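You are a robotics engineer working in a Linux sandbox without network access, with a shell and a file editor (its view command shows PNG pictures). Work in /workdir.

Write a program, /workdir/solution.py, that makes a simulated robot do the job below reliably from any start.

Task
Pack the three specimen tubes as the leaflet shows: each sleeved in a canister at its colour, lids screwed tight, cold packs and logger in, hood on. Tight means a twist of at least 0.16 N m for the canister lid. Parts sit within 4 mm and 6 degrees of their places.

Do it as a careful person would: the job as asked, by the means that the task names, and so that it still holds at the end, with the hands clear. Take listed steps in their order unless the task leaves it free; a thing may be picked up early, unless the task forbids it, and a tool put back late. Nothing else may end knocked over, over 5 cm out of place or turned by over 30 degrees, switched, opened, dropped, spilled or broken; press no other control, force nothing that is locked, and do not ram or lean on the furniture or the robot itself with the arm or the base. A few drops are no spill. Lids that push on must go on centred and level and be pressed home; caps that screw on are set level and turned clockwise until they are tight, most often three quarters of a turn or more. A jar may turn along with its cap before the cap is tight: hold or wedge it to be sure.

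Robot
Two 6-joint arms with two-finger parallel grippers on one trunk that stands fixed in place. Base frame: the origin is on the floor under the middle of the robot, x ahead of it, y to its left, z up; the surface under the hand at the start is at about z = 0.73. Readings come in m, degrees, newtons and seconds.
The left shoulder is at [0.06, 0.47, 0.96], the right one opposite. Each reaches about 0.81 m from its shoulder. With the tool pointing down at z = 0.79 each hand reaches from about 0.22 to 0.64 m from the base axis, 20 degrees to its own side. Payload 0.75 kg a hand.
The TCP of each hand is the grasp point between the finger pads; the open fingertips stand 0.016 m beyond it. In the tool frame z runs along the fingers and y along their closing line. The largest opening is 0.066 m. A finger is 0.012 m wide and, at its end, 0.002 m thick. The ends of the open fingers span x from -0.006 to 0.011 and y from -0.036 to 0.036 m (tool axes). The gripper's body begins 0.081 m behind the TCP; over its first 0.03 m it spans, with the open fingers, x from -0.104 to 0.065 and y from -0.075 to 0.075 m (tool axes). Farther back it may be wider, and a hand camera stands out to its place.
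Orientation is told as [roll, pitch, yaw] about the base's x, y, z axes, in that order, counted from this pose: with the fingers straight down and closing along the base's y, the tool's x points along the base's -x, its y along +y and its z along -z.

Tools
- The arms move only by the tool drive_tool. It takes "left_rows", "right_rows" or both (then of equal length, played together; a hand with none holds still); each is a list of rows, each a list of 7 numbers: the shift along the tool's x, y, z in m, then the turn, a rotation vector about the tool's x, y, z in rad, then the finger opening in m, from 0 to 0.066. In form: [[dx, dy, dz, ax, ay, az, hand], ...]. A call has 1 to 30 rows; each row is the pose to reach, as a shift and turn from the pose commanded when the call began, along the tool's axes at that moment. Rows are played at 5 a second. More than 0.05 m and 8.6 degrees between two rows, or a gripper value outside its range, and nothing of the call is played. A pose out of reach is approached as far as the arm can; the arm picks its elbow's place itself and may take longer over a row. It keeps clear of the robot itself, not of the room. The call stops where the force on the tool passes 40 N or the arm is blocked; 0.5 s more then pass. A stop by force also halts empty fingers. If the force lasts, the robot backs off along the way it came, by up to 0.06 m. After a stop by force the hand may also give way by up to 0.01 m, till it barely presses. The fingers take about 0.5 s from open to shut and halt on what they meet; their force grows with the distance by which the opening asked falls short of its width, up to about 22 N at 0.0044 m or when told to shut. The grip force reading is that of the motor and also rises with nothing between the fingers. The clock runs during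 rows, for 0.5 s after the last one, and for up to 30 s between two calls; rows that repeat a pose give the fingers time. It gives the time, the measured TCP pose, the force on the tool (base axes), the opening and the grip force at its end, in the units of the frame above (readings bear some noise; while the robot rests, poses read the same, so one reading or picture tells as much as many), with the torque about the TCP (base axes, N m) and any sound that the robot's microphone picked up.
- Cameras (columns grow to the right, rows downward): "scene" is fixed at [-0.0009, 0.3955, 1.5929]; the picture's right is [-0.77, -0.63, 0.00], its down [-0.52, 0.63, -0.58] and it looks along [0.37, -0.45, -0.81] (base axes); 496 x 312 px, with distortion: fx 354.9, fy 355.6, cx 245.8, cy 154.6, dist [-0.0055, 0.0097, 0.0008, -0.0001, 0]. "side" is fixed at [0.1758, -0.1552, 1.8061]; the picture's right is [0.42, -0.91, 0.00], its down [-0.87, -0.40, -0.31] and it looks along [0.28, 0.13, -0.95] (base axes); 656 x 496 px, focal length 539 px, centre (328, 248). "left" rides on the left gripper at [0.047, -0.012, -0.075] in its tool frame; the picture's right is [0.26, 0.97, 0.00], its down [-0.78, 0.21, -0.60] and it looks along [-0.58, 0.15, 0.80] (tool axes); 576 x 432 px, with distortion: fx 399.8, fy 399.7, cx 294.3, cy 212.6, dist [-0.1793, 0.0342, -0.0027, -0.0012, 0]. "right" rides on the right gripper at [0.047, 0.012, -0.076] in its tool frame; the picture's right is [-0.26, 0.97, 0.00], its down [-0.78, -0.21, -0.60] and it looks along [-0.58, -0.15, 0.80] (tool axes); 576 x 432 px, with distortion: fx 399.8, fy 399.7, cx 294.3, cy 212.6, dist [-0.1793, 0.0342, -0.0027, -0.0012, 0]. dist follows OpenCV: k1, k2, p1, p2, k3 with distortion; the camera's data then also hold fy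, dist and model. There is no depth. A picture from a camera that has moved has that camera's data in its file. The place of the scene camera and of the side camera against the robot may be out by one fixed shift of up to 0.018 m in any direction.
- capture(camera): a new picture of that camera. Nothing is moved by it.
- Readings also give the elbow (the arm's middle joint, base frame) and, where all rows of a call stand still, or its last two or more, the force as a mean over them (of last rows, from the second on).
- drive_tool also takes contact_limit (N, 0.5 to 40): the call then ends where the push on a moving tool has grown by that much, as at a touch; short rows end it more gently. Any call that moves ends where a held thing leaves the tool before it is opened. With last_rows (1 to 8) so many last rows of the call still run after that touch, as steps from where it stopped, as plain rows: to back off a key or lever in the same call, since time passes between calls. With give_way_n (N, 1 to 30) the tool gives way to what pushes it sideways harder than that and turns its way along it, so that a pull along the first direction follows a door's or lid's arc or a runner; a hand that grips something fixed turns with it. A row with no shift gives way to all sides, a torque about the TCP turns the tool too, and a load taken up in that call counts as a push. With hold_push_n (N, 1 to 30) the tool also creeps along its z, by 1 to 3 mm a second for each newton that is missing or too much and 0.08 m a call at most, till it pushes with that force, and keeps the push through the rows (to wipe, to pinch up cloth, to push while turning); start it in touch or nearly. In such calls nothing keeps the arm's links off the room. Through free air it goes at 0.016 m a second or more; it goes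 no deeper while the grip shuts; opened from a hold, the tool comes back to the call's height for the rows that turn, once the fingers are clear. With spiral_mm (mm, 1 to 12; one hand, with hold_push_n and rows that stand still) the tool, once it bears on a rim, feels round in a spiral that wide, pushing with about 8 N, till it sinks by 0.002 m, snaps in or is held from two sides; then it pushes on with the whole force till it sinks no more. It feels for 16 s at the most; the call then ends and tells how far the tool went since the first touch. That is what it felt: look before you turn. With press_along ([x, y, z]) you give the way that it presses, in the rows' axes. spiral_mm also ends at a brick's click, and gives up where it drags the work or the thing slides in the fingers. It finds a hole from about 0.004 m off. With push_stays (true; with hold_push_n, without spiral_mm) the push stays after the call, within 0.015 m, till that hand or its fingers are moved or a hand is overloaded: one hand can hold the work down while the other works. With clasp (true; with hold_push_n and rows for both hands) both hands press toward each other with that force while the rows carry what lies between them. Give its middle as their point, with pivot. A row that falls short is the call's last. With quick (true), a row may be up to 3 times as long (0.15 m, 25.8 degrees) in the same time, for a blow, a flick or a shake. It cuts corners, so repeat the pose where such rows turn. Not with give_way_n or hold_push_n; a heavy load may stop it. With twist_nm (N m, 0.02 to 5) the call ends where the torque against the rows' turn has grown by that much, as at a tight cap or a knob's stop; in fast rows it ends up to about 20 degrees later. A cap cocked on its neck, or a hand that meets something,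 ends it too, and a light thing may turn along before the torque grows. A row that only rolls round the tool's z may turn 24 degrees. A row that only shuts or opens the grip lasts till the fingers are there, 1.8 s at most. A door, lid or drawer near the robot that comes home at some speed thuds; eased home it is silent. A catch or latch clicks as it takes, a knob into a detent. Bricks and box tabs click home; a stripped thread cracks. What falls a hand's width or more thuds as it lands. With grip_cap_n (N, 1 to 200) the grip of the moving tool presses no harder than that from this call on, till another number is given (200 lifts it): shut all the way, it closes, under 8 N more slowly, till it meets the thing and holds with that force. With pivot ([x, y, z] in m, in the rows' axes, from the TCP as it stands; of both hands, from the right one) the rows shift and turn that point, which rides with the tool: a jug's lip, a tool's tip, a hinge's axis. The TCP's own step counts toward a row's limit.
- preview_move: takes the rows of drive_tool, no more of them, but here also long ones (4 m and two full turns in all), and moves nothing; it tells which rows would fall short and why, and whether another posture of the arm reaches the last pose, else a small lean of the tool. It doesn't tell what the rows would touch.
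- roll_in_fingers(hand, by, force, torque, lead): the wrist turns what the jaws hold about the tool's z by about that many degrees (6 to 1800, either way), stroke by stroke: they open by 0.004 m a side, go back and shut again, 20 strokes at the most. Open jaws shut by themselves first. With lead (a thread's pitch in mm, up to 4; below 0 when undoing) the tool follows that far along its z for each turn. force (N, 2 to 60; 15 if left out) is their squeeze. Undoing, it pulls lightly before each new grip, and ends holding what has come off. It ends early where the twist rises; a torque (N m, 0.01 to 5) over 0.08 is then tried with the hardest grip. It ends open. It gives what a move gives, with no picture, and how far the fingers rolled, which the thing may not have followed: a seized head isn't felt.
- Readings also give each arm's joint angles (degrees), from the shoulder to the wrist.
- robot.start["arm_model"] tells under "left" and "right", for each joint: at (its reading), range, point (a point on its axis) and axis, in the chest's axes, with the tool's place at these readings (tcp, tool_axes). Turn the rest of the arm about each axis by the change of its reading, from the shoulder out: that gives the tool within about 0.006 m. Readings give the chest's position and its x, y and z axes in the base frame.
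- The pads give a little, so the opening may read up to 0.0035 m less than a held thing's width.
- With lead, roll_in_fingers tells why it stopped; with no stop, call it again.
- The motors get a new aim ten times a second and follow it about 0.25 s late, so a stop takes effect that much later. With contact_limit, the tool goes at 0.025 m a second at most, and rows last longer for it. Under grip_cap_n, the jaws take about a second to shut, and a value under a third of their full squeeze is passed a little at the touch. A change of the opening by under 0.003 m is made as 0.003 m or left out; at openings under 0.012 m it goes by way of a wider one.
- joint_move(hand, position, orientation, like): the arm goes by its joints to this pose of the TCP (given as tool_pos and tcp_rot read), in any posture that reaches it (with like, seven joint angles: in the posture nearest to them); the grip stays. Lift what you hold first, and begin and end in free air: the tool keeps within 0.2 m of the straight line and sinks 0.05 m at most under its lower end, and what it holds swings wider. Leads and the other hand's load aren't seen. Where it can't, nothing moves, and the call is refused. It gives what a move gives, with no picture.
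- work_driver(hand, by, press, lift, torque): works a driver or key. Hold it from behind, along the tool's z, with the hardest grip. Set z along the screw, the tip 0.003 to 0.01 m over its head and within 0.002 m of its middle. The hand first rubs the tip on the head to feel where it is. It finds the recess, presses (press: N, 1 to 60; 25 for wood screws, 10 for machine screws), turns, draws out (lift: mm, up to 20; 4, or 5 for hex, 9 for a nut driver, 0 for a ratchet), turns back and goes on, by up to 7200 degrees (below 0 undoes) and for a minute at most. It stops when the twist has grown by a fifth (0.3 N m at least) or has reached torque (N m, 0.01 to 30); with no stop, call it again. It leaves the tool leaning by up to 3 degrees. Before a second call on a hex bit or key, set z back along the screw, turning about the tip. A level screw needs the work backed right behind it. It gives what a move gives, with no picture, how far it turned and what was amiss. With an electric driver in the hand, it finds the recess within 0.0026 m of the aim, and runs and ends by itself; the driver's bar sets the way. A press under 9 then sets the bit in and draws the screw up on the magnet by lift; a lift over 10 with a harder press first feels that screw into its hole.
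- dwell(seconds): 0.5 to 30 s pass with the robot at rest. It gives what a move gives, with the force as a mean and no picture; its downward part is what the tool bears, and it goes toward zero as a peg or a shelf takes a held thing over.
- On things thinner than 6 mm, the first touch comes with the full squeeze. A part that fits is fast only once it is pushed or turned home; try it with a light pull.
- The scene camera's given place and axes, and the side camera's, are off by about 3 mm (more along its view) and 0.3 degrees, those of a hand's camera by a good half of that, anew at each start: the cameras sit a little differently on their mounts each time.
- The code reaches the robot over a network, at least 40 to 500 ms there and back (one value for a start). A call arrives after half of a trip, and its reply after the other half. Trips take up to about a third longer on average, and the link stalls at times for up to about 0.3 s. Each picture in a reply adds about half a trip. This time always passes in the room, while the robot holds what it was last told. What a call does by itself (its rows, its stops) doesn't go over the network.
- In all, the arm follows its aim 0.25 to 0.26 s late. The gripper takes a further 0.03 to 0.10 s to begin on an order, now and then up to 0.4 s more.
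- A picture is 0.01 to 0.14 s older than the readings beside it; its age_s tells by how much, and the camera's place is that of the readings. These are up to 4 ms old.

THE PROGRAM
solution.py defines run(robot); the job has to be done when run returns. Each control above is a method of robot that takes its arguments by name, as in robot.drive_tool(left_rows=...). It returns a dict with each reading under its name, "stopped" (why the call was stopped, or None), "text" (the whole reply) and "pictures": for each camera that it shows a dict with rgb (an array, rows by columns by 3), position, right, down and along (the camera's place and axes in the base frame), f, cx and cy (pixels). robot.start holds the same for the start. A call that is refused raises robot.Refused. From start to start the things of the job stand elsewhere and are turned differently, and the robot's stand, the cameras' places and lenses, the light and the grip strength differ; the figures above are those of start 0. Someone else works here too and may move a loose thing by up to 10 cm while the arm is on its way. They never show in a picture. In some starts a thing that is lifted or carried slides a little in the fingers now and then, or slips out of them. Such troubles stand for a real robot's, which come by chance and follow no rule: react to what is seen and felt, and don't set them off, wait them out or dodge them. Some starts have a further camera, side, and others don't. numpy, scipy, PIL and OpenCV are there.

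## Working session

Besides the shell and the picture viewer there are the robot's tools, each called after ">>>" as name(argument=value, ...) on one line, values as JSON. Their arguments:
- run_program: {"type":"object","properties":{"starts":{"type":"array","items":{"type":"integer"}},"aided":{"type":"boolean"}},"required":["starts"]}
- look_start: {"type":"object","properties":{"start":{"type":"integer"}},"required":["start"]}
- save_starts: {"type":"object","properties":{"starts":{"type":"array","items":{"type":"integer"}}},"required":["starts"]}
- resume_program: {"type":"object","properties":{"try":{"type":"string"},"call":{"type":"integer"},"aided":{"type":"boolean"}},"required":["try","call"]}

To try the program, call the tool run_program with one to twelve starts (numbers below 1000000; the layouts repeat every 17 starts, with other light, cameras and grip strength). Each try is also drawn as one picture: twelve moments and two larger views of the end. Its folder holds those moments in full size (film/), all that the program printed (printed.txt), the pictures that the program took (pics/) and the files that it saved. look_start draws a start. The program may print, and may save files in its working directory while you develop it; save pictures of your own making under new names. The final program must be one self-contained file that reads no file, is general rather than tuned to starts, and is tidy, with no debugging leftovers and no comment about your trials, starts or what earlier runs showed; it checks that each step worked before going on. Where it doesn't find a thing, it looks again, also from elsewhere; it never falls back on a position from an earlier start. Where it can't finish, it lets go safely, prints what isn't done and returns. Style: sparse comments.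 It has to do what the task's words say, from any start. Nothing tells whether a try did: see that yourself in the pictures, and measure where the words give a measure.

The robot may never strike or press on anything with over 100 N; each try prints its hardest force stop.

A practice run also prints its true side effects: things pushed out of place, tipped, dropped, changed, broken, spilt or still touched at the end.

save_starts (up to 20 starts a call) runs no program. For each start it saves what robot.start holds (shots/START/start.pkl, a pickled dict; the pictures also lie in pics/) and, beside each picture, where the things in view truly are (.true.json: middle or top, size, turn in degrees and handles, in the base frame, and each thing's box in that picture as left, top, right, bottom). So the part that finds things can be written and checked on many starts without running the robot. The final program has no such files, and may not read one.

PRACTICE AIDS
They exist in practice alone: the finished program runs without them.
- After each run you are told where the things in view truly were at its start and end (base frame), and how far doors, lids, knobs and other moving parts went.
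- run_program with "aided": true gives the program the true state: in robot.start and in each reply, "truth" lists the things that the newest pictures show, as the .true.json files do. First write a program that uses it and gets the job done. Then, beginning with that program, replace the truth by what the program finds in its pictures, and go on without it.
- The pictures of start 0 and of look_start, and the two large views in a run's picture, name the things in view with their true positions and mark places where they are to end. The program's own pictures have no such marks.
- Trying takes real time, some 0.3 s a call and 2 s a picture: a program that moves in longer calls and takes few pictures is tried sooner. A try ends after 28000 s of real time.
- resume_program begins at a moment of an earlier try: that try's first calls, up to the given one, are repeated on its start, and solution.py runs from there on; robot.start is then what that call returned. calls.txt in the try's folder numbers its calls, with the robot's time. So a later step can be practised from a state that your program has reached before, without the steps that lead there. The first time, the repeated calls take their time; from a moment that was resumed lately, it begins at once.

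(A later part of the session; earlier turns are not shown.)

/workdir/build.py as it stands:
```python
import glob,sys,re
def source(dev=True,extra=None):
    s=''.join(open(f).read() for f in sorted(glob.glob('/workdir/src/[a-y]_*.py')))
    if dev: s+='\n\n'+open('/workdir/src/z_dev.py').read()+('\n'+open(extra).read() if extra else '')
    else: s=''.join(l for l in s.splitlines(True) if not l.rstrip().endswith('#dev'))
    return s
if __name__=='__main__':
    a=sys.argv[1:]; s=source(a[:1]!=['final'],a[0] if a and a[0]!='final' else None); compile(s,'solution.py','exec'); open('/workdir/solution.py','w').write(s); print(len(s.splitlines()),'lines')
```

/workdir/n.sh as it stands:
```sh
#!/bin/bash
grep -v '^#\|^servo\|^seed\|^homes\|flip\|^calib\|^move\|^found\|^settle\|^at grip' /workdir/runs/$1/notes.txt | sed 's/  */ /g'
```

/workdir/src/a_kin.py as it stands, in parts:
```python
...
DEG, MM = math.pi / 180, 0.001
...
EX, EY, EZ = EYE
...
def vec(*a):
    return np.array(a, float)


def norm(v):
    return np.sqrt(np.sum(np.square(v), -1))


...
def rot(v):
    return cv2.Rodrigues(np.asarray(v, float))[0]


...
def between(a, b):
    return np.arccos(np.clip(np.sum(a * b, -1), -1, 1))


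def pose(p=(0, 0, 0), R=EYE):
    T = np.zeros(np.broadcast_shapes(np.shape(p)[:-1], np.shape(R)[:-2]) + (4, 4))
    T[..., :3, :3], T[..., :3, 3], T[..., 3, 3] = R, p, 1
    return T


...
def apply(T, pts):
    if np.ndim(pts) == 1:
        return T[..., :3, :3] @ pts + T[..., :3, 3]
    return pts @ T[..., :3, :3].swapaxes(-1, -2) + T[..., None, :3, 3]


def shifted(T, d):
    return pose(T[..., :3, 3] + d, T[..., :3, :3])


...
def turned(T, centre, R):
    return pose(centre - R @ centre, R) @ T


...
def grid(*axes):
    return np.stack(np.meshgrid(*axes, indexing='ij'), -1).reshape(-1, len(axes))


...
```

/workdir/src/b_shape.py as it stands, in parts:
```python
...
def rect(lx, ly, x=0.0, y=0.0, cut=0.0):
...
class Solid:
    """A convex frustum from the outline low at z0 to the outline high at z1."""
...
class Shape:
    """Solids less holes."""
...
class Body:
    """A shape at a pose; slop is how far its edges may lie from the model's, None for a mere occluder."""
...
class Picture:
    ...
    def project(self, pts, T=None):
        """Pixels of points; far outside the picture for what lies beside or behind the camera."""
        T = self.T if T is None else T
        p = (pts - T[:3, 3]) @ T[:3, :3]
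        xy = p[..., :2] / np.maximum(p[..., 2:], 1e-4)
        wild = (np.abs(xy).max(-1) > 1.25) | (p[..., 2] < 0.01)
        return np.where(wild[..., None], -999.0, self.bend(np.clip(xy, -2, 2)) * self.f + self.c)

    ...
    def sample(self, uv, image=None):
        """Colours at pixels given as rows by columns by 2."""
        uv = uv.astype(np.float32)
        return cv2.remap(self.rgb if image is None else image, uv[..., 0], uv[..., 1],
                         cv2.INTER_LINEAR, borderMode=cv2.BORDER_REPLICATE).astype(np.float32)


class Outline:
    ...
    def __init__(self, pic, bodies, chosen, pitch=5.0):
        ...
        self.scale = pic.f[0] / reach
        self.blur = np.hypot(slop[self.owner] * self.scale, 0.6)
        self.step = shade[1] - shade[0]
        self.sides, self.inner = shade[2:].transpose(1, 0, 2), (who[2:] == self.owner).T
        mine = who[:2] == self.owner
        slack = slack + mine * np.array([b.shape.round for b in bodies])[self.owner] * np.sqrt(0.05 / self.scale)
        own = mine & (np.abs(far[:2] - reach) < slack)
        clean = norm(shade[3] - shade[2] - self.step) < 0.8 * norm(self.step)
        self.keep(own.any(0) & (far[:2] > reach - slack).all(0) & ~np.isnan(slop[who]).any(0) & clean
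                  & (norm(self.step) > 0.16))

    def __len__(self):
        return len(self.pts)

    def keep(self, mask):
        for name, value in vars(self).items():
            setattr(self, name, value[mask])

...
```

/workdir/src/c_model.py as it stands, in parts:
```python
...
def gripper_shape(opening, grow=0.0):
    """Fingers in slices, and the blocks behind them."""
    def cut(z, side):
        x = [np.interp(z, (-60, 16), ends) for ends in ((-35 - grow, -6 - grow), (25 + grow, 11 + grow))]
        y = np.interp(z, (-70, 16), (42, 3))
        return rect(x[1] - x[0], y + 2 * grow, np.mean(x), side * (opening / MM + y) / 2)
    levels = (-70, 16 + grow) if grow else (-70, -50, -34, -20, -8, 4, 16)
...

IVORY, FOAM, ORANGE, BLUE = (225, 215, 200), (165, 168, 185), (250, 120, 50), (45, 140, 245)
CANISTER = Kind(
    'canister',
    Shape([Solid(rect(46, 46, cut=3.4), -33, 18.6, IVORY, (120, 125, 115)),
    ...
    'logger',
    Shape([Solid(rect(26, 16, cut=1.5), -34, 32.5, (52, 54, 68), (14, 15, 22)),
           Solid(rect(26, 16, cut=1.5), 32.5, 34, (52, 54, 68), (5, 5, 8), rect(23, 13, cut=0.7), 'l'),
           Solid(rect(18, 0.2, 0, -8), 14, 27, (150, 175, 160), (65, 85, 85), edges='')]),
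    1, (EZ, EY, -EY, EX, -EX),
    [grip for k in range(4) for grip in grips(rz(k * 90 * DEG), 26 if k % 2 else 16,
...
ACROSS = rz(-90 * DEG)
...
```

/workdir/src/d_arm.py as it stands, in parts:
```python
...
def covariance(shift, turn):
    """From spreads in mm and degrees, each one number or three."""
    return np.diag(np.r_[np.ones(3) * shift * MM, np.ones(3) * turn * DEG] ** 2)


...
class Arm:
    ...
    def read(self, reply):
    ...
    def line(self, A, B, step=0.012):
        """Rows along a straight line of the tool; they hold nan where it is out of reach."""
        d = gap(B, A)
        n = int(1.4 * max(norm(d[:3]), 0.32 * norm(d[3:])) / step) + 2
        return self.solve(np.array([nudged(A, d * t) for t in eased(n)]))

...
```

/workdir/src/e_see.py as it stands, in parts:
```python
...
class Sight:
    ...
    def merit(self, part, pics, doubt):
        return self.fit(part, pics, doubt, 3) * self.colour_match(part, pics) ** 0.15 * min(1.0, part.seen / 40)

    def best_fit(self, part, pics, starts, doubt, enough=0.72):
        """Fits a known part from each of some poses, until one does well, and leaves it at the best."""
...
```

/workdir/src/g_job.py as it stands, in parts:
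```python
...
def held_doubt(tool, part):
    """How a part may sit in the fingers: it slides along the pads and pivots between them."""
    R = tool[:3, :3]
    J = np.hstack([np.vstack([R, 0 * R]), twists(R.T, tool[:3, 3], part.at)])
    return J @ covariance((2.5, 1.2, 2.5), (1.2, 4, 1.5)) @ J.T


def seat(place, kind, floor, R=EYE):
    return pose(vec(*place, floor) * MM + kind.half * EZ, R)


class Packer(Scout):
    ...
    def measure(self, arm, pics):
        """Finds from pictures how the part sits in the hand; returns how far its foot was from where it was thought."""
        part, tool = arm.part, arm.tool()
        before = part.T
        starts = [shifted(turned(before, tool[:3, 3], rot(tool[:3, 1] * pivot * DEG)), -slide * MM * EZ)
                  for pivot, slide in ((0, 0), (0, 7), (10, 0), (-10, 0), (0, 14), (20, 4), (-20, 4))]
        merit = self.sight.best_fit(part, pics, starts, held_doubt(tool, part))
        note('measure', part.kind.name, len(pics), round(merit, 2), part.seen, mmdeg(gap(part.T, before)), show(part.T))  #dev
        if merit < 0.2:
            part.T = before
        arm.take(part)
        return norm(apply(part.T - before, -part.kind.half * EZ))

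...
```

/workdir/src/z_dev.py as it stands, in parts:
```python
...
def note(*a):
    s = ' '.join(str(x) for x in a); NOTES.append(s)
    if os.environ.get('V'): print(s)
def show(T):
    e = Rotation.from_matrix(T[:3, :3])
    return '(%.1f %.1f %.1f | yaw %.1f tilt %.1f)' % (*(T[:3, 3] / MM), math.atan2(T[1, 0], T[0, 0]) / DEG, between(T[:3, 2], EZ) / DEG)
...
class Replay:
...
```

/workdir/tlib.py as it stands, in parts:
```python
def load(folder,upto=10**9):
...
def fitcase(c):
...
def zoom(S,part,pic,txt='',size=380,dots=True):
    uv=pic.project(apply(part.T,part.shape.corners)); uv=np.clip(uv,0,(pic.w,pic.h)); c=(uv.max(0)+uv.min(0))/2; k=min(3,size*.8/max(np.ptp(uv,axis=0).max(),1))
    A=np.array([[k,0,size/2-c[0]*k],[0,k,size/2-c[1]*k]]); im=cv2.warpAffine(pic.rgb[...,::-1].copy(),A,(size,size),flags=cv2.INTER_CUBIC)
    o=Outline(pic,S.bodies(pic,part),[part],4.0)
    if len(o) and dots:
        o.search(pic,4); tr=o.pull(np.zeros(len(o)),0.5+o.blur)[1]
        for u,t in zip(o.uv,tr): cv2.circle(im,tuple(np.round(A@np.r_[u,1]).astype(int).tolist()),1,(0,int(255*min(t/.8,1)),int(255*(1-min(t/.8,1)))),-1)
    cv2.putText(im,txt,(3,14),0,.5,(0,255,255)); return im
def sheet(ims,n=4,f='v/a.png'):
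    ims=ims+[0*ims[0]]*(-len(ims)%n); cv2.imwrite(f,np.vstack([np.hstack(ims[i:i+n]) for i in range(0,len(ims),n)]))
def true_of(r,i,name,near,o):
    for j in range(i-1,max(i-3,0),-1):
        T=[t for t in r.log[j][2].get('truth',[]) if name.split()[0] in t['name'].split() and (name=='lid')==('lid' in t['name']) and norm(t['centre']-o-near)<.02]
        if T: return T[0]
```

```bash
cd /workdir && ./n.sh 006_start9 | grep -v STROKE | cut -c1-200 | tail -n +14; cat fz.py rp.py; cat runs/006_start0/printed.txt
```

```text
grasp lid 49.6 None
measure lid 1 0.77 134 [ 0.7 0.6 0.4 -0.7 -0.7 -0.2] (-158.0 396.3 53.1 | yaw 0.5 tilt 1.3)
plan lid 1.5 held goal
put lid left 2 (-0.8 0.7 105.0 | yaw 105.0 tilt 0.0) rise 0 tilt 49
 inside (-0.9 0.8 56.0 | yaw -0.5 tilt 0.9)
measure lid 2 0.73 196 [ 0.2 -0.4 0.5 -0. 1.4 0. ] (-0.3 0.3 162.3 | yaw 104.9 tilt 1.7)
 down to 0 miss [-0.34 -0.12 -4.1 ] [-3.1 4.9 0.7] None
left lid 0.72 245 [ 1.7 -1.5 2.6 0.8 0.7 -0.1]
plan cold pack 7.3 meet
pick cold pack right 0.64 244 [ 1. 0.4 -1.5 -1.5 -0. -0.1] (-240.1 -362.1 7.5 | yaw 75.9 tilt 89.6)
grasp cold pack 65.1 None
measure cold pack 1 0.35 182 [-1.9 2.3 -1. 10.5 -0.6 -1.9] (-243.1 -360.5 25.9 | yaw 73.8 tilt 92.2)
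plan cold pack 6.0 held meet
measure cold pack 2 0.47 315 [-1.9 0.2 0.9 0.6 4.3 -0.5] (-169.2 78.8 238.6 | yaw 79.7 tilt 6.9)
grasp cold pack 19.2 None
measure cold pack 2 0.61 310 [-3.7 1.8 -1.1 -0.7 1.9 -2.9] (-186.3 76.4 238.6 | yaw 74.4 tilt 8.8)
plan cold pack 1.1 held goal
SETBACK no free way for the right arm
plan cold pack 1.1 held goal
SETBACK no free way for the right arm
plan cold pack 1.1 held goal
SETBACK no free way for the right arm
plan cold pack 1.1 held goal
SETBACK no free way for the right arm
plan cold pack 1.1 held goal
SETBACK no free way for the right arm
plan cold pack 1.1 held goal
SETBACK no free way for the right arm
Traceback (most recent call last):
 File "solution.py", line 2047, in run
 try: main(r)
 ~~~~^^^
 File "solution.py", line 2070, in main
 J.bring(PACK, Goal(seat(p, PACK, TRAY_FLOOR, ACROSS), .035, .02, tray, True), lambda p: abs(p.T[2, 2]))
 ~~~~~~~^^^^^^^^^^^^^^^^^^^^^^^^^^^^^^^^^^^^^^^^^^^^^^^^^^^^^^^^^^^^^^^^^^^^^^^^^^^^^^^^^^^^^^^^^^^^^^^^
 File "solution.py", line 1977, in bring
 self.put(part, plan.leave)
 ~~~~~~~~^^^^^^^^^^^^^^^^^^
 File "solution.py", line 1908, in put
 self.move(arm, arm.solve(tool_at(hover)))
 ~~~~~~~~~^^^^^^^^^^^^^^^^^^^^^^^^^^^^^^^^
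 File "solution.py", line 1670, in move
 self.move(arm.other, arm.other.home, False)
 ~~~~~~~~~^^^^^^^^^^^^^^^^^^^^^^^^^^^^^^^^^^
 File "solution.py", line 1673, in move
 raise Setback(f'no free way for the {arm.name} arm')
<run_path>.Setback: no free way for the right arm

import build,dev,sys; exec(build.source()); exec(open('tlib.py').read())
C=pickle.load(open(sys.argv[1]+'/fits.pkl','rb'))
if len(sys.argv)==2: print([(k,c['kind'][:3],len(c['pics']),round(c['m'],2)) for k,c in enumerate(C)]); sys.exit()
ims=[]
for k in map(int,sys.argv[2:]):
    S,part,pics=fitcase(C[k]); ims+=[zoom(S,part,p,'%d m%.2f col%.2f'%(k,C[k]['m'],S.colour_match(part,[p]))) for p in pics]
sheet(ims)
# replays a run with its own solution.py, keeping every best_fit (part, pics, poses) for offline work:  rp.py folder
import sys,types
folder=sys.argv[1]; M=types.ModuleType('M'); sys.modules['M']=M; exec(open(folder+'/solution.py').read(),M.__dict__); import copy,pickle,cv2,numpy as np
r=M.Replay(folder); OUT=[]; old=M.Sight.best_fit
def hook(self,part,pics,starts,doubt,enough=.72):
    m=old(self,part,pics,starts,doubt,enough)
    OUT.append(dict(i=r.i,kind=part.kind.name,held=bool(part.holder),T=part.T,starts=starts,doubt=doubt,m=m,parts=[(p.kind.name,p.T,p.placed) for p in self.parts if p is not part],
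       pics=[dict(rgb=p.rgb,f=p.f,c=p.c,dist=p.dist,T=p.T,h=p.h,w=p.w,mask=None,sure=p.sure,screens=[([(s.__dict__) for s in b.shape.solids],b.T) for b in p.screens]) for p in pics]))
    return m
M.Sight.best_fit=hook
try: M.main(r) if hasattr(M,'main') else M.run_final(r)
except BaseException as e: print('ended',repr(e))
pickle.dump(OUT,open(folder+'/fits.pkl','wb')); print(len(OUT))
CRASH Setback('the hood is no longer where it was')
cpu 105 setbacks 10
```

```bash
cd /workdir && export OMP_NUM_THREADS=1 && (python rp.py runs/006_start0 & python rp.py runs/006_start2; wait) && python fe.py runs/006_start0; python fe.py runs/006_start2; cat fe.py tlib.py
```

```text
ended KeyError('right_grip_force')
6
ended KeyError('right_grip_force')
7
{'name': 'square canister', 'centre': [0.409, 0.105, 0.79], 'size': [0.046, 0.046, 0.066], 'yaw': 117.0, 'tilt': 0, 'foot_top_z': [0.756, 0.823]}
0 can True [1] [ 2.14  1.14 -1.79] tilt 2.1 true 0.0 [-46. 175.  60.]
1 can True [1, 1] [ 0.09  0.01 -0.39] tilt 1.0 true 2.0 [ -1.  -3. 108.]
2 can False [1, 1] [-0.11  0.6  -1.01] tilt 0.4 true 0.0 [ 0.  0. 57.]
3 lid True [0] [0.62 0.61 0.52] tilt 0.2 true 0.0 [-137.  370.   52.]
4 lid True [1, 1] [ 0.67  0.46 -0.29] tilt 2.2 true 1.0 [ -2.   0. 163.]
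5 lid False [1, 1] [ 1.53  0.39 -0.45] tilt 1.5 true 0.0 [ -1.  -1. 108.]
{'name': 'square canister', 'centre': [0.472, 0.057, 0.79], 'size': [0.046, 0.046, 0.066], 'yaw': 119.0, 'tilt': 0, 'foot_top_z': [0.757, 0.823]}
0 can True [1] [ 0.93  0.55 -1.08] tilt 4.3 true 0.0 [-33. 177.  60.]
1 can True [1, 1] [ 0.93 -0.09  1.03] tilt 4.9 true 5.0 [  0.  -1. 108.]
2 can True [1, 1] [ 1.57 -0.45  0.98] tilt 0.7 true 1.0 [ -3.   0. 105.]
3 can False [1, 1] [-0.03  0.44 -1.05] tilt 1.3 true 0.0 [ 0.  0. 57.]
4 lid True [0] [ 0.32 -0.47 -0.24] tilt 1.3 true 0.0 [-135.  402.   53.]
5 lid True [1, 1] [ 1.83 -0.6   0.56] tilt 0.2 true 1.0 [ -2.   1. 162.]
6 lid False [1, 1] [ 1.29  0.5  -0.33] tilt 1.4 true 0.0 [ -1.  -1. 108.]
import build,dev,sys; exec(build.source()); exec(open('tlib.py').read())
f=sys.argv[1]; C=pickle.load(open(f+'/fits.pkl','rb')); r=Replay(f); o=dev.off(int(f.split('start')[1])%17)+[.455,-.07,.73]
for k,c in enumerate(C):
    t=true_of(r,c['i'],c['kind'],c['T'][:3,3],o)
    if k==0: print(t)
    if t: print(k,c['kind'][:3],c['held'],[int(p['sure']) for p in c['pics']],(c['T'][:3,3]-t['centre']+o)/MM,'tilt %.1f true %.1f'%(between(c['T'][:3,2],EZ)/DEG,t['tilt']),(np.array(t['centre'])-o)/MM)
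def load(folder,upto=10**9):
    r=Replay(folder); W,_=find_bench(Picture(r.start['pictures']['scene'])); S=Sight(); A={h:Arm(r,h,W) for h in('left','right')}; A['left'].other=A['right']; A['right'].other=A['left']; P={'left':[],'right':[]}
    for i,(n,k,rep) in enumerate(r.log[:upto]):
        if isinstance(rep,str): continue
        if n!='capture': [a.read(rep) for a in A.values()]
        elif k['camera'] in A:
            a=A[k['camera']]; pic=Picture(r.reply(i)['pictures'][a.name]); a.sharpen(pic.read@inv(a.read_mount),.01); S.place_camera(pic,a); P[a.name].append(pic)
    s=int(folder.split('start')[1])%17; truth=r.start.get('truth') or dev.truth(s)
    return S,A,P,dev.off(s)+[.455,-.07,.73],truth
def err(p,truth,o):
    T=[t for t in truth if p.kind.name.split()[0] in t['name'].split() and (p.kind is LID)==('lid' in t['name'])]
    if not T: return '?'
    t=min(T,key=lambda t:norm(t['centre']-o-p.at)); d=norm(t['centre']-o-p.at)/MM
    if d>25 and p.kind is LID: return '(m%.2f)'%p.merit
    dy=(math.atan2(p.T[1,0],p.T[0,0])/DEG-t['yaw']+45)%90-45; dt=between(p.T[:3,2],EZ)/DEG-t['tilt']
    return '%.1f'%d+('y%.0f'%dy if abs(dy)>1.5 and not p.kind.round else '')+('t%.0f'%dt if abs(dt)>1.5 else '')+'(m%.2f)'%p.merit
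KINDS={k.name:k for k in NEEDED}
def fitcase(c):
    S=Sight(); S.parts=[Part(KINDS[n],T) for n,T,_ in c['parts']]; part=Part(KINDS[c['kind']],c['T']); S.parts.append(part); pics=[]
    for d in c['pics']:
        p=Picture.__new__(Picture); p.__dict__.update(d); scr=[]
        for sol,T in d['screens']:
            ss=[]
            for x in sol: s=Solid.__new__(Solid); s.__dict__.update(x); ss.append(s)
            scr.append(Body(Shape(ss),T))
        p.screens=scr; pics.append(p)
    return S,part,pics
def zoom(S,part,pic,txt='',size=380,dots=True):
    uv=pic.project(apply(part.T,part.shape.corners)); uv=np.clip(uv,0,(pic.w,pic.h)); c=(uv.max(0)+uv.min(0))/2; k=min(3,size*.8/max(np.ptp(uv,axis=0).max(),1))
    A=np.array([[k,0,size/2-c[0]*k],[0,k,size/2-c[1]*k]]); im=cv2.warpAffine(pic.rgb[...,::-1].copy(),A,(size,size),flags=cv2.INTER_CUBIC)
    o=Outline(pic,S.bodies(pic,part),[part],4.0)
    if len(o) and dots:
        o.search(pic,4); tr=o.pull(np.zeros(len(o)),0.5+o.blur)[1]
        for u,t in zip(o.uv,tr): cv2.circle(im,tuple(np.round(A@np.r_[u,1]).astype(int).tolist()),1,(0,int(255*min(t/.8,1)),int(255*(1-min(t/.8,1)))),-1)
    cv2.putText(im,txt,(3,14),0,.5,(0,255,255)); return im
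def sheet(ims,n=4,f='v/a.png'):
    ims=ims+[0*ims[0]]*(-len(ims)%n); cv2.imwrite(f,np.vstack([np.hstack(ims[i:i+n]) for i in range(0,len(ims),n)]))
def true_of(r,i,name,near,o):
    for j in range(i-1,max(i-3,0),-1):
        T=[t for t in r.log[j][2].get('truth',[]) if name.split()[0] in t['name'].split() and (name=='lid')==('lid' in t['name']) and norm(t['centre']-o-near)<.02]
        if T: return T[0]
```

View /workdir/runs/006_start2/film.png

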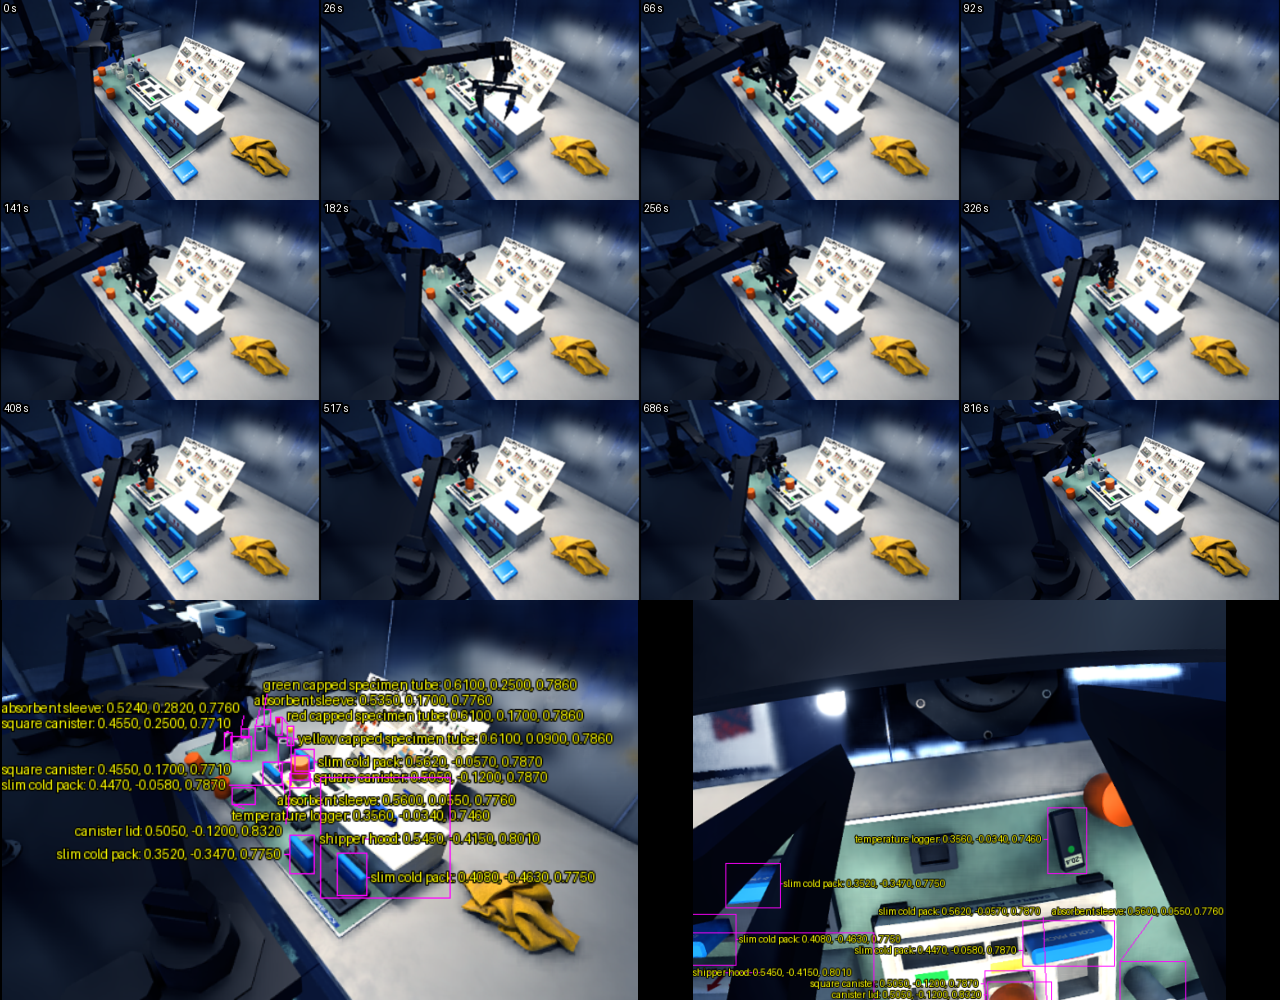

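```bash
cd /workdir && export OMP_NUM_THREADS=1 && sed -i 's/try: M.main(r) if hasattr(M,.main.) else M.run_final(r)/R=M.Rec(r)\ntry: M.main(R) if hasattr(M,"main") else M.run_final(R)/' rp.py && (python rp.py runs/006_start0 & python rp.py runs/006_start2; wait) && python fe.py runs/006_start0 | tail -n +8; python fe.py runs/006_start2 | tail -n +9
```

```text
ended Setback('the hood is no longer where it was')
21
ended Setback('no logger can be brought')
22
6 col True [1] [-2.39 -9.18 -8.78] tilt 13.9 true 2.0 [ -97. -343.   74.]
7 col True [0, 1] [ 1.81  0.28 -1.55] tilt 51.1 true 51.0 [-87.  93. 208.]
8 col True [0, 1] [ 1.1  -0.92  0.51] tilt 48.9 true 51.0 [-87.  93. 208.]
9 col True [1, 1] [-0.82 -0.11 -0.62] tilt 3.1 true 3.0 [ 56.  65. 101.]
10 col True [1, 1] [-0.68 -0.57 -1.1 ] tilt 0.4 true 1.0 [ 58.  65. 106.]
11 col False [1, 1] [ 0.09 -1.16 -0.76] tilt 0.4 true 0.0 [57. 64. 57.]
12 col True [1] [-1.29 -0.42 13.16] tilt 3.3 true 1.0 [-154. -343.   57.]
13 col True [1, 1] [ 0.63 -0.13 -0.44] tilt 3.6 true 3.0 [-59.  64.  93.]
14 col True [1, 1] [-0.11 -0.26 -0.52] tilt 0.5 true 0.0 [-56.  63. 106.]
15 col False [1, 1] [-0.02 -0.54 -0.19] tilt 0.2 true 0.0 [-57.  63.  57.]
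16 log True [1] [ -0.98   0.98 -15.45] tilt 1.7 true 2.0 [-156.  -59.   74.]
17 log True [1, 1] [ -2.75   1.55 -16.73] tilt 5.1 true 1.0 [-57.  -1. 124.]
18 log True [1, 1] [  0.44   1.38 -15.27] tilt 4.7 true 7.0 [-55.  -1. 124.]
19 log True [1, 1] [ -2.84   1.97 -16.63] tilt 5.1 true 2.0 [-57.  -1. 124.]
20 log False [1, 1] [-0.65 -0.8  -0.81] tilt 1.0 true 0.0 [-56.   1.  58.]
7 col True [0] [ 2.37 -0.68 -0.38] tilt 90.0 true 90.0 [-155. -480.   27.]
8 col True [1, 0] [-0.11  0.14 -0.26] tilt 0.4 true 0.0 [-166.  129.  240.]
9 col True [0, 1] [-2.07 -0.73  0.42] tilt 5.0 true 1.0 [-167.  132.  239.]
10 col True [1, 1] [ 0.27 -0.44 -0.67] tilt 2.6 true 1.0 [ 45.  58. 104.]
11 col True [1, 1] [-0.06  0.8  -0.82] tilt 5.8 true 6.0 [ 50.  62. 102.]
12 col False [1, 1] [-0.46 -0.14 -0.69] tilt 0.7 true 0.0 [58. 63. 57.]
13 col True [0] [  2.71   1.49 -13.51] tilt 0.1 true 1.0 [ -98. -228.   72.]
14 col True [1, 1] [  3.1   -1.67 -11.  ] tilt 2.0 true 1.0 [-59.  60. 120.]
15 col True [1, 1] [ 3.68 -1.63 -9.61] tilt 1.4 true 1.0 [-61.  64. 117.]
16 col False [1, 1] [ 0.52 -0.12  0.38] tilt 0.4 true 0.0 [-58.  62.  57.]
17 log True [1] [-5.66  2.36 -2.41] tilt 0.7 true 0.0 [-155.  -61.   74.]
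18 log True [1, 1] [ -3.48   3.   -16.31] tilt 6.1 true 0.0 [-50.  -2. 108.]
```

```bash
cd /workdir && export OMP_NUM_THREADS=1 && python fz.py runs/006_start0 6 12 16 17 18 20 && cp v/a.png v/b.png && python fz.py runs/006_start2 13 14 15 17 18
```

```text
(no output)
```

View /workdir/v/b.png

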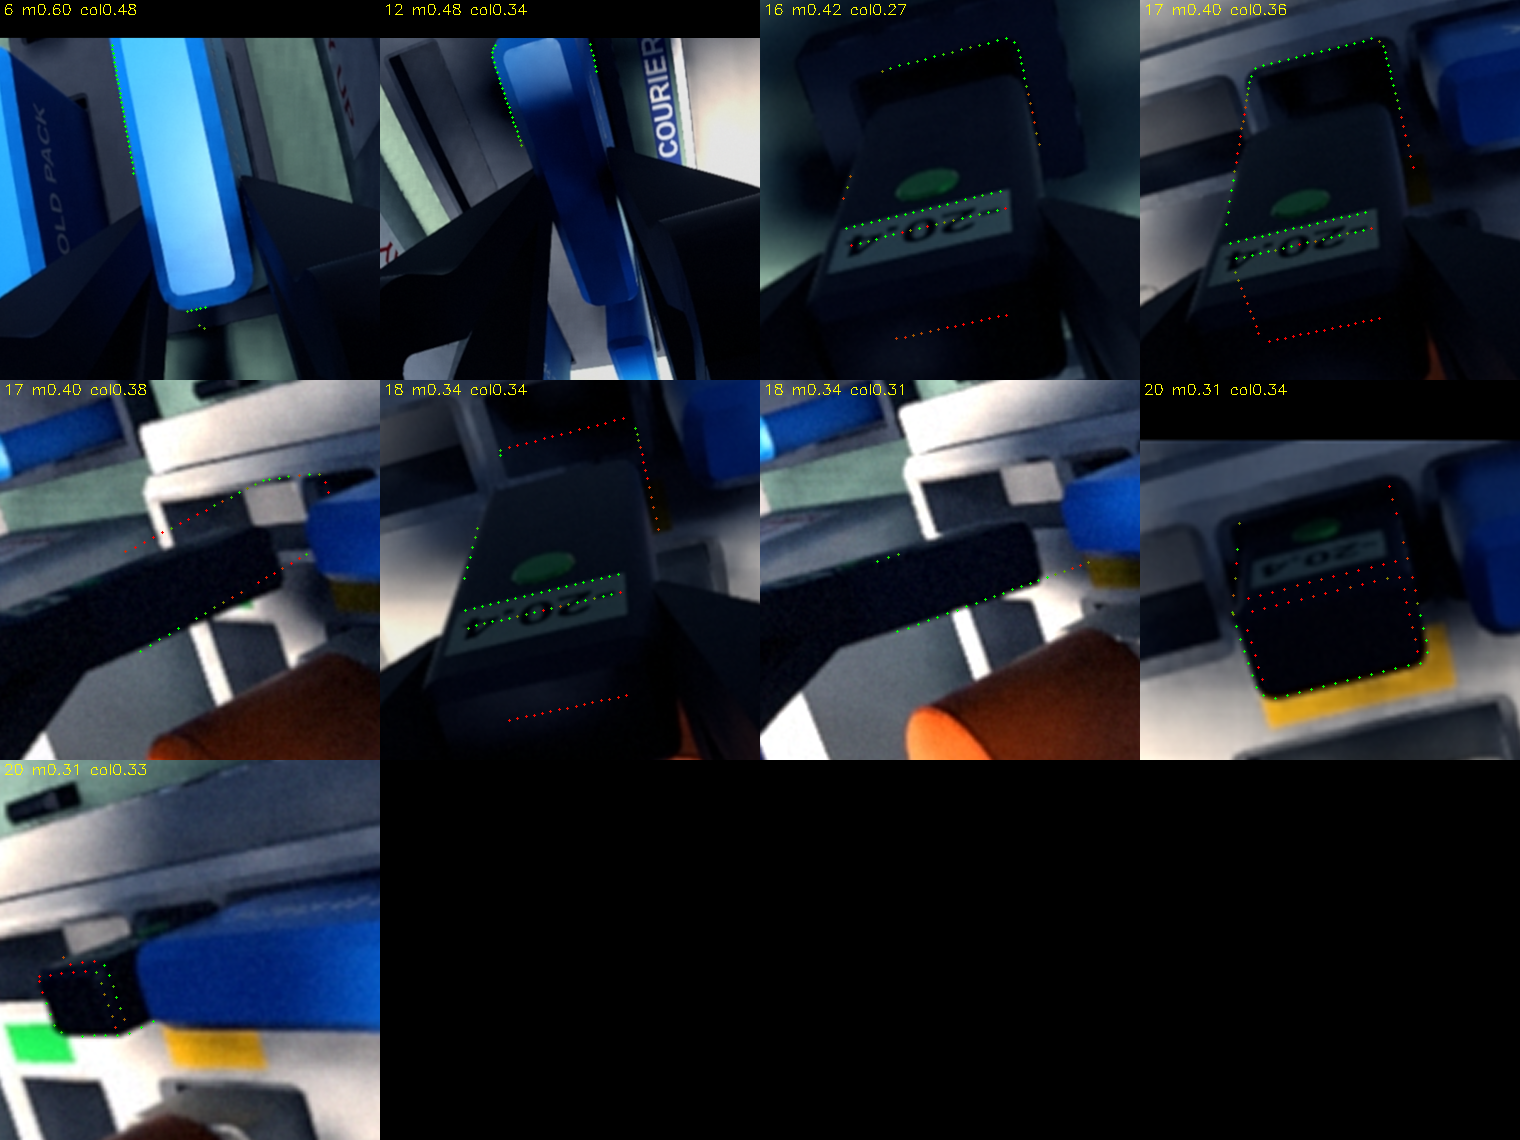

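View /workdir/v/a.png

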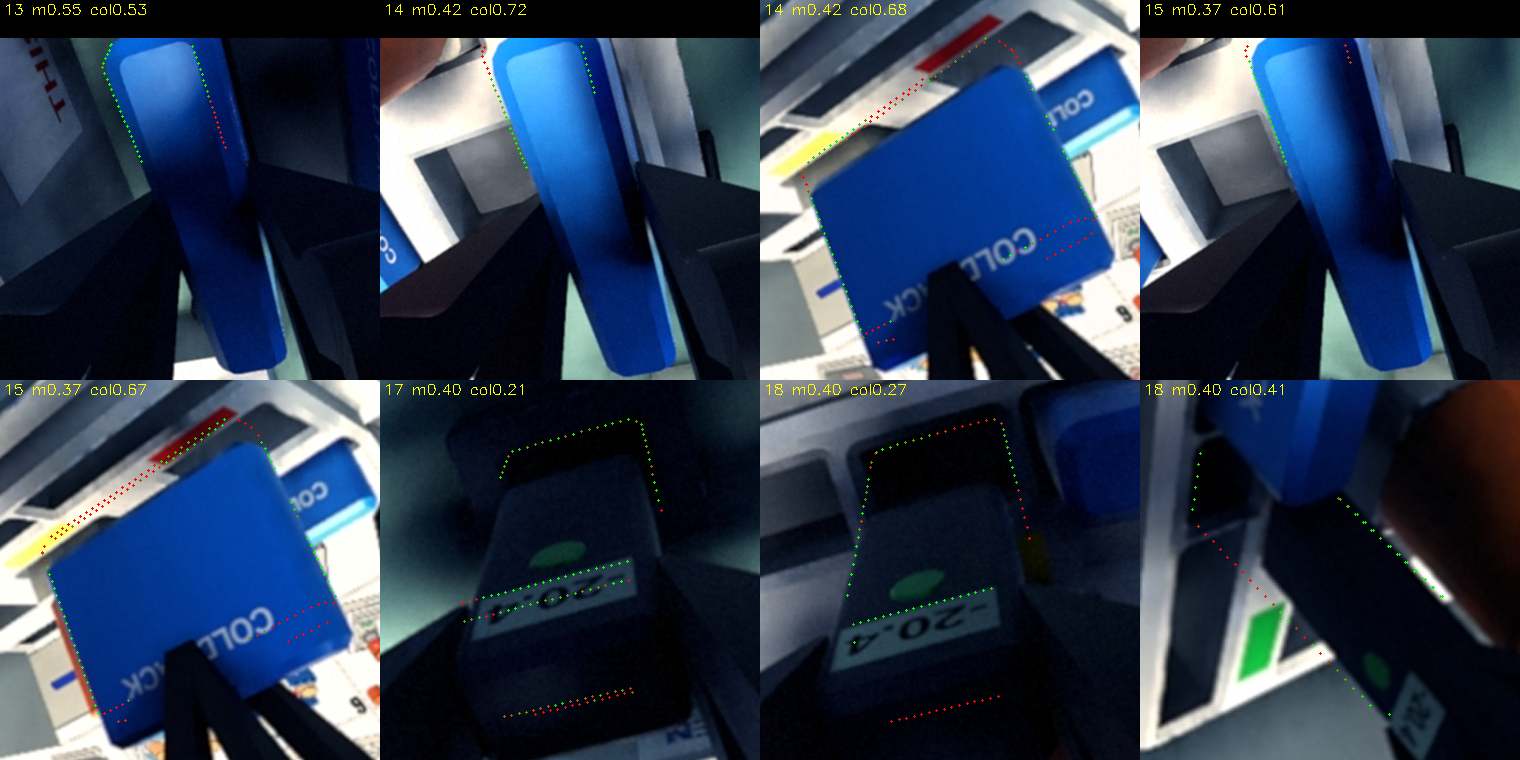

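```bash
cd /workdir && export OMP_NUM_THREADS=1 && cat > lg.py <<'E'
import build,dev,sys; exec(build.source()); exec(open('tlib.py').read())
ims=[]
for f,ks in (('runs/006_start0',(16,17,20)),('runs/006_start2',(17,18))):
    C=pickle.load(open(f+'/fits.pkl','rb')); r=Replay(f); o=dev.off(int(f.split('start')[1])%17)+[.455,-.07,.73]
    for k in ks:
        c=C[k]; t=true_of(r,c['i'],c['kind'],c['T'][:3,3],o); S,part,pics=fitcase(c)
        part.T=pose(t['centre']-o,ACROSS); m=S.merit(part,pics,covariance(.7,1)); print(k,m,show(part.T),t['centre']-o)
        for p in pics[:2 if k==18 else 1]:
            uv=p.project(apply(part.T,grid(np.arange(-20,20,.125),[-8],np.arange(40,-40,-.125))*MM)).reshape(320,640,2).transpose(1,0,2)
            im=p.sample(uv)[...,::-1]; im=(255*(im/255)**.55).astype(np.uint8).copy()
            for z in range(-35,40,5): cv2.line(im,(0,(40-z)*8),(12,(40-z)*8),(0,255,255)); cv2.putText(im,str(z),(14,(40-z)*8+4),0,.35,(0,255,255))
            for x in range(-15,20,5): cv2.line(im,((x+20)*8,0),((x+20)*8,12),(0,255,255))
            cv2.rectangle(im,(56,48),(264,592),(0,0,255)); ims.append(im)
sheet(ims[:5],5)
E
python lg.py
```

```text
16 0.18666541674121717 (-156.4 -59.4 73.8 | yaw -90.0 tilt 0.3) [-0.16 -0.06  0.07]
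17 0.3071772861043782 (-57.3 -1.6 124.0 | yaw -89.6 tilt 0.9) [-0.06 -0.    0.12]
20 0.33952151438688094 (-56.2 1.0 57.6 | yaw -89.9 tilt 0.2) [-0.06  0.    0.06]
17 0.14890553786711455 (-155.7 -61.1 73.5 | yaw -90.0 tilt 0.1) [-0.16 -0.06  0.07]
18 0.36051926670916645 (-49.5 -2.0 108.3 | yaw -88.9 tilt 1.3) [-0.05 -0.    0.11]
```

View /workdir/v/a.png

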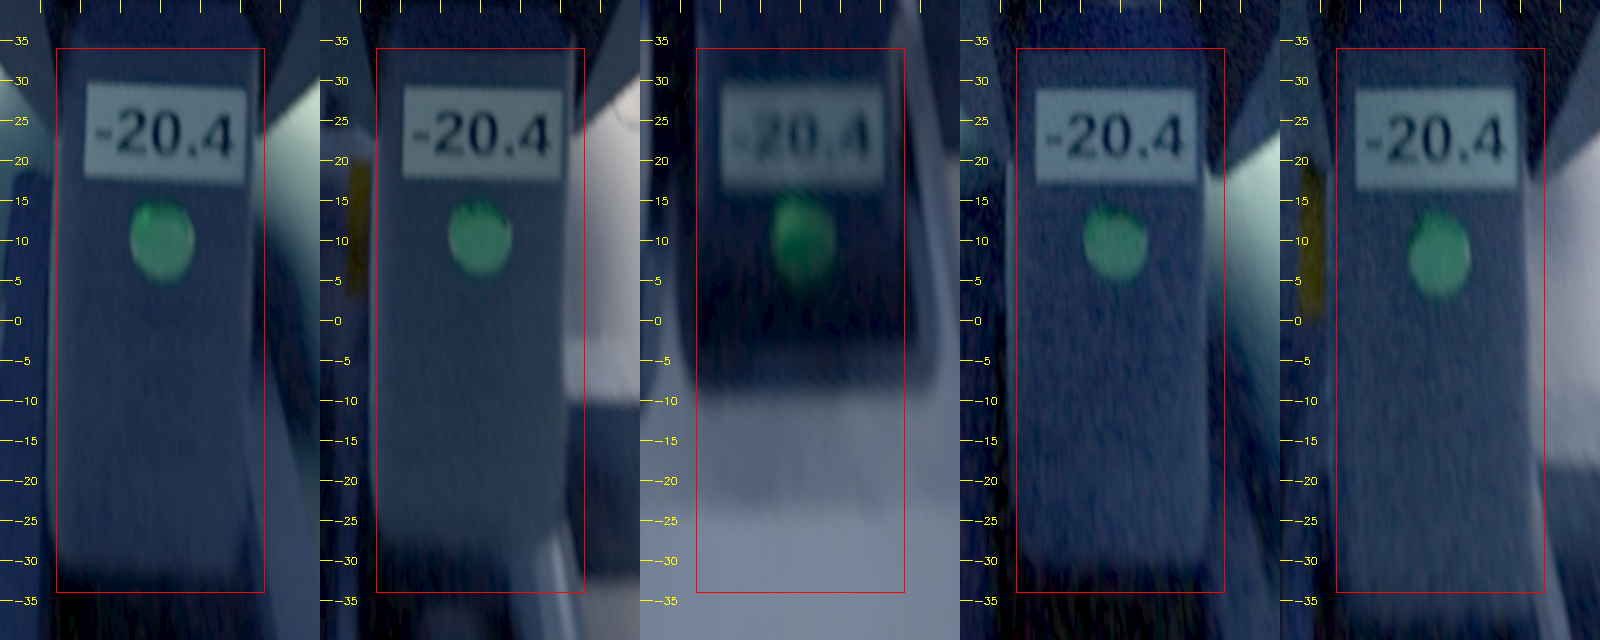

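```bash
cd /workdir && export OMP_NUM_THREADS=1 && ls runs runs/005*/fits.pkl; cat > ev.py <<'E'
# held-part fits on recorded cases with simulated slides:  ev.py [kind]
import build,dev,sys,glob,pickle; exec(build.source()); exec(open('tlib.py').read())
def regrow(pics):
    for p in pics:
        for k,b in enumerate(p.screens):
            if len(b.shape.solids)>3:
                g=2.5 if k==len(p.screens)-1 else 4.0
                w=2*(np.abs(b.shape.solids[0].high[:,1]).min()+g*MM*INWARD); p.screens[k]=Body(gripper_shape(round(w,3),g),b.T)
INWARD=1
res=[]
for f in sorted(glob.glob('runs/00[56]*/fits.pkl')):
    f=f[:-9]; C=pickle.load(open(f+'/fits.pkl','rb')); r=Replay(f); o=dev.off(int(f.split('start')[1])%17)+[.455,-.07,.73]
    for k,c in enumerate(C):
        if not c['held'] or (len(sys.argv)>1 and not any(a in c['kind'] for a in sys.argv[1:])): continue
        t=true_of(r,c['i'],c['kind'],c['T'][:3,3],o)
        if not t: continue
        S,part,pics=fitcase(c); regrow(pics); cen=np.array(t['centre'])-o
        T=min([c['T'],c['starts'][0]],key=lambda T:abs(between(T[:3,2],EZ)/DEG-t['tilt'])); ref=pose(cen,T[:3,:3])
        tool=min([b.T for p in pics for b in p.screens if len(b.shape.solids)>3],key=lambda T:norm(T[:3,3]-cen)); out=[]
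        for slide in (0,6,12):
            part.T=belief=shifted(ref,vec(.5,-.5,slide)*MM); m=held_fit(S,part,pics,tool,[belief])
            e=norm(part.at-cen)/MM; out.append('%4.1f m%.2f n%3d'%(e,m,part.seen)+('*' if e>3 else ' ')); res.append((len(pics),slide,e))
        if os.environ.get('A') or '*' in ''.join(out): print(f[5:],k,c['kind'][:3],len(pics),*out)
res=np.array(res)
for n in (1,2): print(n,[(s,int(((res[:,0]==n)&(res[:,1]==s)&(res[:,2]>3)).sum()),round(float(np.median(res[(res[:,0]==n)&(res[:,1]==s),2])),2)) for s in (0,6,12)],((res[:,0]==n)&(res[:,1]==0)).sum())
E
python - <<'E'
import re
s=open('/workdir/src/g_job.py').read()
old=s[s.index("        starts = [shifted(turned(before"):s.index("        note('measure'")]
s=s.replace(old,"        merit = held_fit(self.sight, part, pics, tool, [before, tool @ arm.first_hold])\n")
s=s.replace('''def seat(place''','''def held_fit(sight, part, pics, tool, beliefs):
    """Fits a held part from where it is believed to be, and from where it may have slid or swung to."""
    starts = beliefs + [shifted(turned(beliefs[-1], tool[:3, 3], rot(tool[:3, 1] * pivot * DEG)), -slide * MM * EZ)
                        for pivot, slide in ((0, 7), (10, 0), (-10, 0), (0, 14), (20, 4), (-20, 4))]
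    return sight.best_fit(part, pics, starts, held_doubt(tool, part))


def seat(place''')
open('/workdir/src/g_job.py','w').write(s)
E
time python ev.py
```

```text
runs/005_start3/fits.pkl

runs:
002_start0
003_start0
003_start16
003_start3
003_start8
004_start1
004_start11
004_start14
004_start15
004_start3
004_start5
004_start6
004_start7
004_start8
005_start0
005_start15
005_start3
006_start0
006_start2
006_start9
005_start3 0 can 1  0.7 m0.52 n293   2.7 m0.49 n270   3.3 m0.49 n294*
005_start3 1 can 2  0.7 m0.28 n367   3.3 m0.35 n353*  8.9 m0.23 n387*
005_start3 4 can 1  4.2 m0.37 n295*  4.3 m0.37 n300*  4.3 m0.33 n294*
006_start0 0 can 1  6.8 m0.37 n291*  6.9 m0.37 n295*  8.4 m0.33 n282*
006_start0 6 col 1 11.3 m0.60 n 35*  3.0 m0.60 n 35   6.7 m0.58 n 36*
006_start0 7 col 2  2.3 m0.54 n102   6.4 m0.55 n126*  2.3 m0.51 n107 
006_start0 8 col 2  1.8 m0.47 n162   3.9 m0.49 n155*  3.8 m0.45 n168*
006_start0 12 col 1 13.3 m0.58 n 52*  9.1 m0.59 n 33*  9.1 m0.59 n 34*
006_start0 16 log 1 14.7 m0.46 n 34*  9.2 m0.41 n 40* 11.0 m0.49 n 56*
006_start0 17 log 2 16.8 m0.38 n136*  5.1 m0.33 n122*  5.8 m0.29 n115*
006_start0 19 log 2 16.9 m0.36 n119*  4.4 m0.38 n115*  4.5 m0.34 n114*
006_start2 0 can 1  1.5 m0.33 n310   8.1 m0.38 n308*  7.8 m0.34 n306*
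006_start2 13 col 1 10.7 m0.56 n 55*  8.9 m0.54 n 57* 11.1 m0.53 n 35*
006_start2 14 col 2  8.6 m0.40 n172*  1.2 m0.35 n167   2.4 m0.34 n169 
006_start2 17 log 1  8.1 m0.37 n 36*  8.8 m0.38 n 41* 10.7 m0.44 n 57*
006_start2 18 log 2 18.1 m0.41 n 90*  5.3 m0.44 n 94*  8.2 m0.38 n110*
1 [(0, 7, 2.32), (6, 7, 2.74), (12, 9, 3.34)] 17
2 [(0, 4, 1.02), (6, 6, 1.15), (12, 5, 1.18)] 38
real	0m47.678s
user	0m47.340s
sys	0m0.328s
```

```bash
cd /workdir && export OMP_NUM_THREADS=1 && python - <<'E'
s=open('/workdir/src/c_model.py').read()
old=s[s.index("    Shape([Solid(rect(26, 16, cut=1.5), -34"):s.index("    1, (EZ, EY, -EY, EX, -EX),")]
new='''    Shape([Solid(rect(26, 16, cut=2), -32, 32, CHARCOAL, INK),
           Solid(rect(26, 16, cut=2), 32, 34, CHARCOAL, INK, rect(22, 12, cut=0.9), ''),
           Solid(rect(22, 12, cut=0.9), -34, -32, CHARCOAL, INK, rect(26, 16, cut=2), 'b'),
           Solid(rect(20, 0.1, 0, -8), 17, 29, (150, 175, 160), (55, 80, 85)),
           Solid(rect(7, 1, 0, -8), 6.5, 13.5, (30, 160, 70), (12, 70, 40), edges='')]),
'''
s=s.replace(old,new)
s=s.replace("IVORY, FOAM, ORANGE, BLUE = (225, 215, 200), (165, 168, 185), (250, 120, 50), (45, 140, 245)\n","IVORY, FOAM, ORANGE, BLUE = (225, 215, 200), (165, 168, 185), (250, 120, 50), (45, 140, 245)\nCHARCOAL, INK = (45, 48, 62), (12, 16, 27)\n")
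s=s.replace("return rect(x[1] - x[0], y + 2 * grow, np.mean(x), side * (opening / MM + y) / 2)","return rect(x[1] - x[0], y + grow, np.mean(x), side * (opening / MM + y + grow) / 2)")
open('/workdir/src/c_model.py','w').write(s)
s=open('/workdir/src/b_shape.py').read()
old=s[s.index("        self.keep(own.any(0)"):s.index("    def __len__")]
new='''        covered = far < reach - slack
        self.keep(own.any(0) & ~covered[:2].any(0) & ~(covered & np.isnan(slop[who])).any(0) & clean
                  & (norm(self.step) > 0.16))

'''
s=s.replace(old,new)
open('/workdir/src/b_shape.py','w').write(s)
s=open('ev.py').read()
s=s.replace("        if os.environ.get('A') or","        if '*' in out[0] or os.environ.get('Z'):\n            part.T=ref; m=S.merit(part,pics,covariance(.7,1.5)); ims+=[zoom(S,part,p,'%s %d m%.2f'%(f[5:],k,m)) for p in pics]\n        if os.environ.get('A') or").replace("res=[]","res=[]; ims=[]")+"if ims: sheet(ims[:12])\n"
open('ev.py','w').write(s)
E
time python ev.py
```

```text
Traceback (most recent call last):
  File "/workdir/ev.py", line 21, in <module>
    part.T=belief=shifted(ref,vec(.5,-.5,slide)*MM); m=held_fit(S,part,pics,tool,[belief])
                                                       ~~~~~~~~^^^^^^^^^^^^^^^^^^^^^^^^^^^
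  File "<string>", line 1799, in held_fit
  File "<string>", line 1094, in best_fit
  File "<string>", line 1087, in merit
  File "<string>", line 1029, in fit
  File "<string>", line 431, in __init__
ValueError: operands could not be broadcast together with shapes (4,695) (2,695) 

real	0m0.450s
user	0m0.390s
sys	0m0.060s
```

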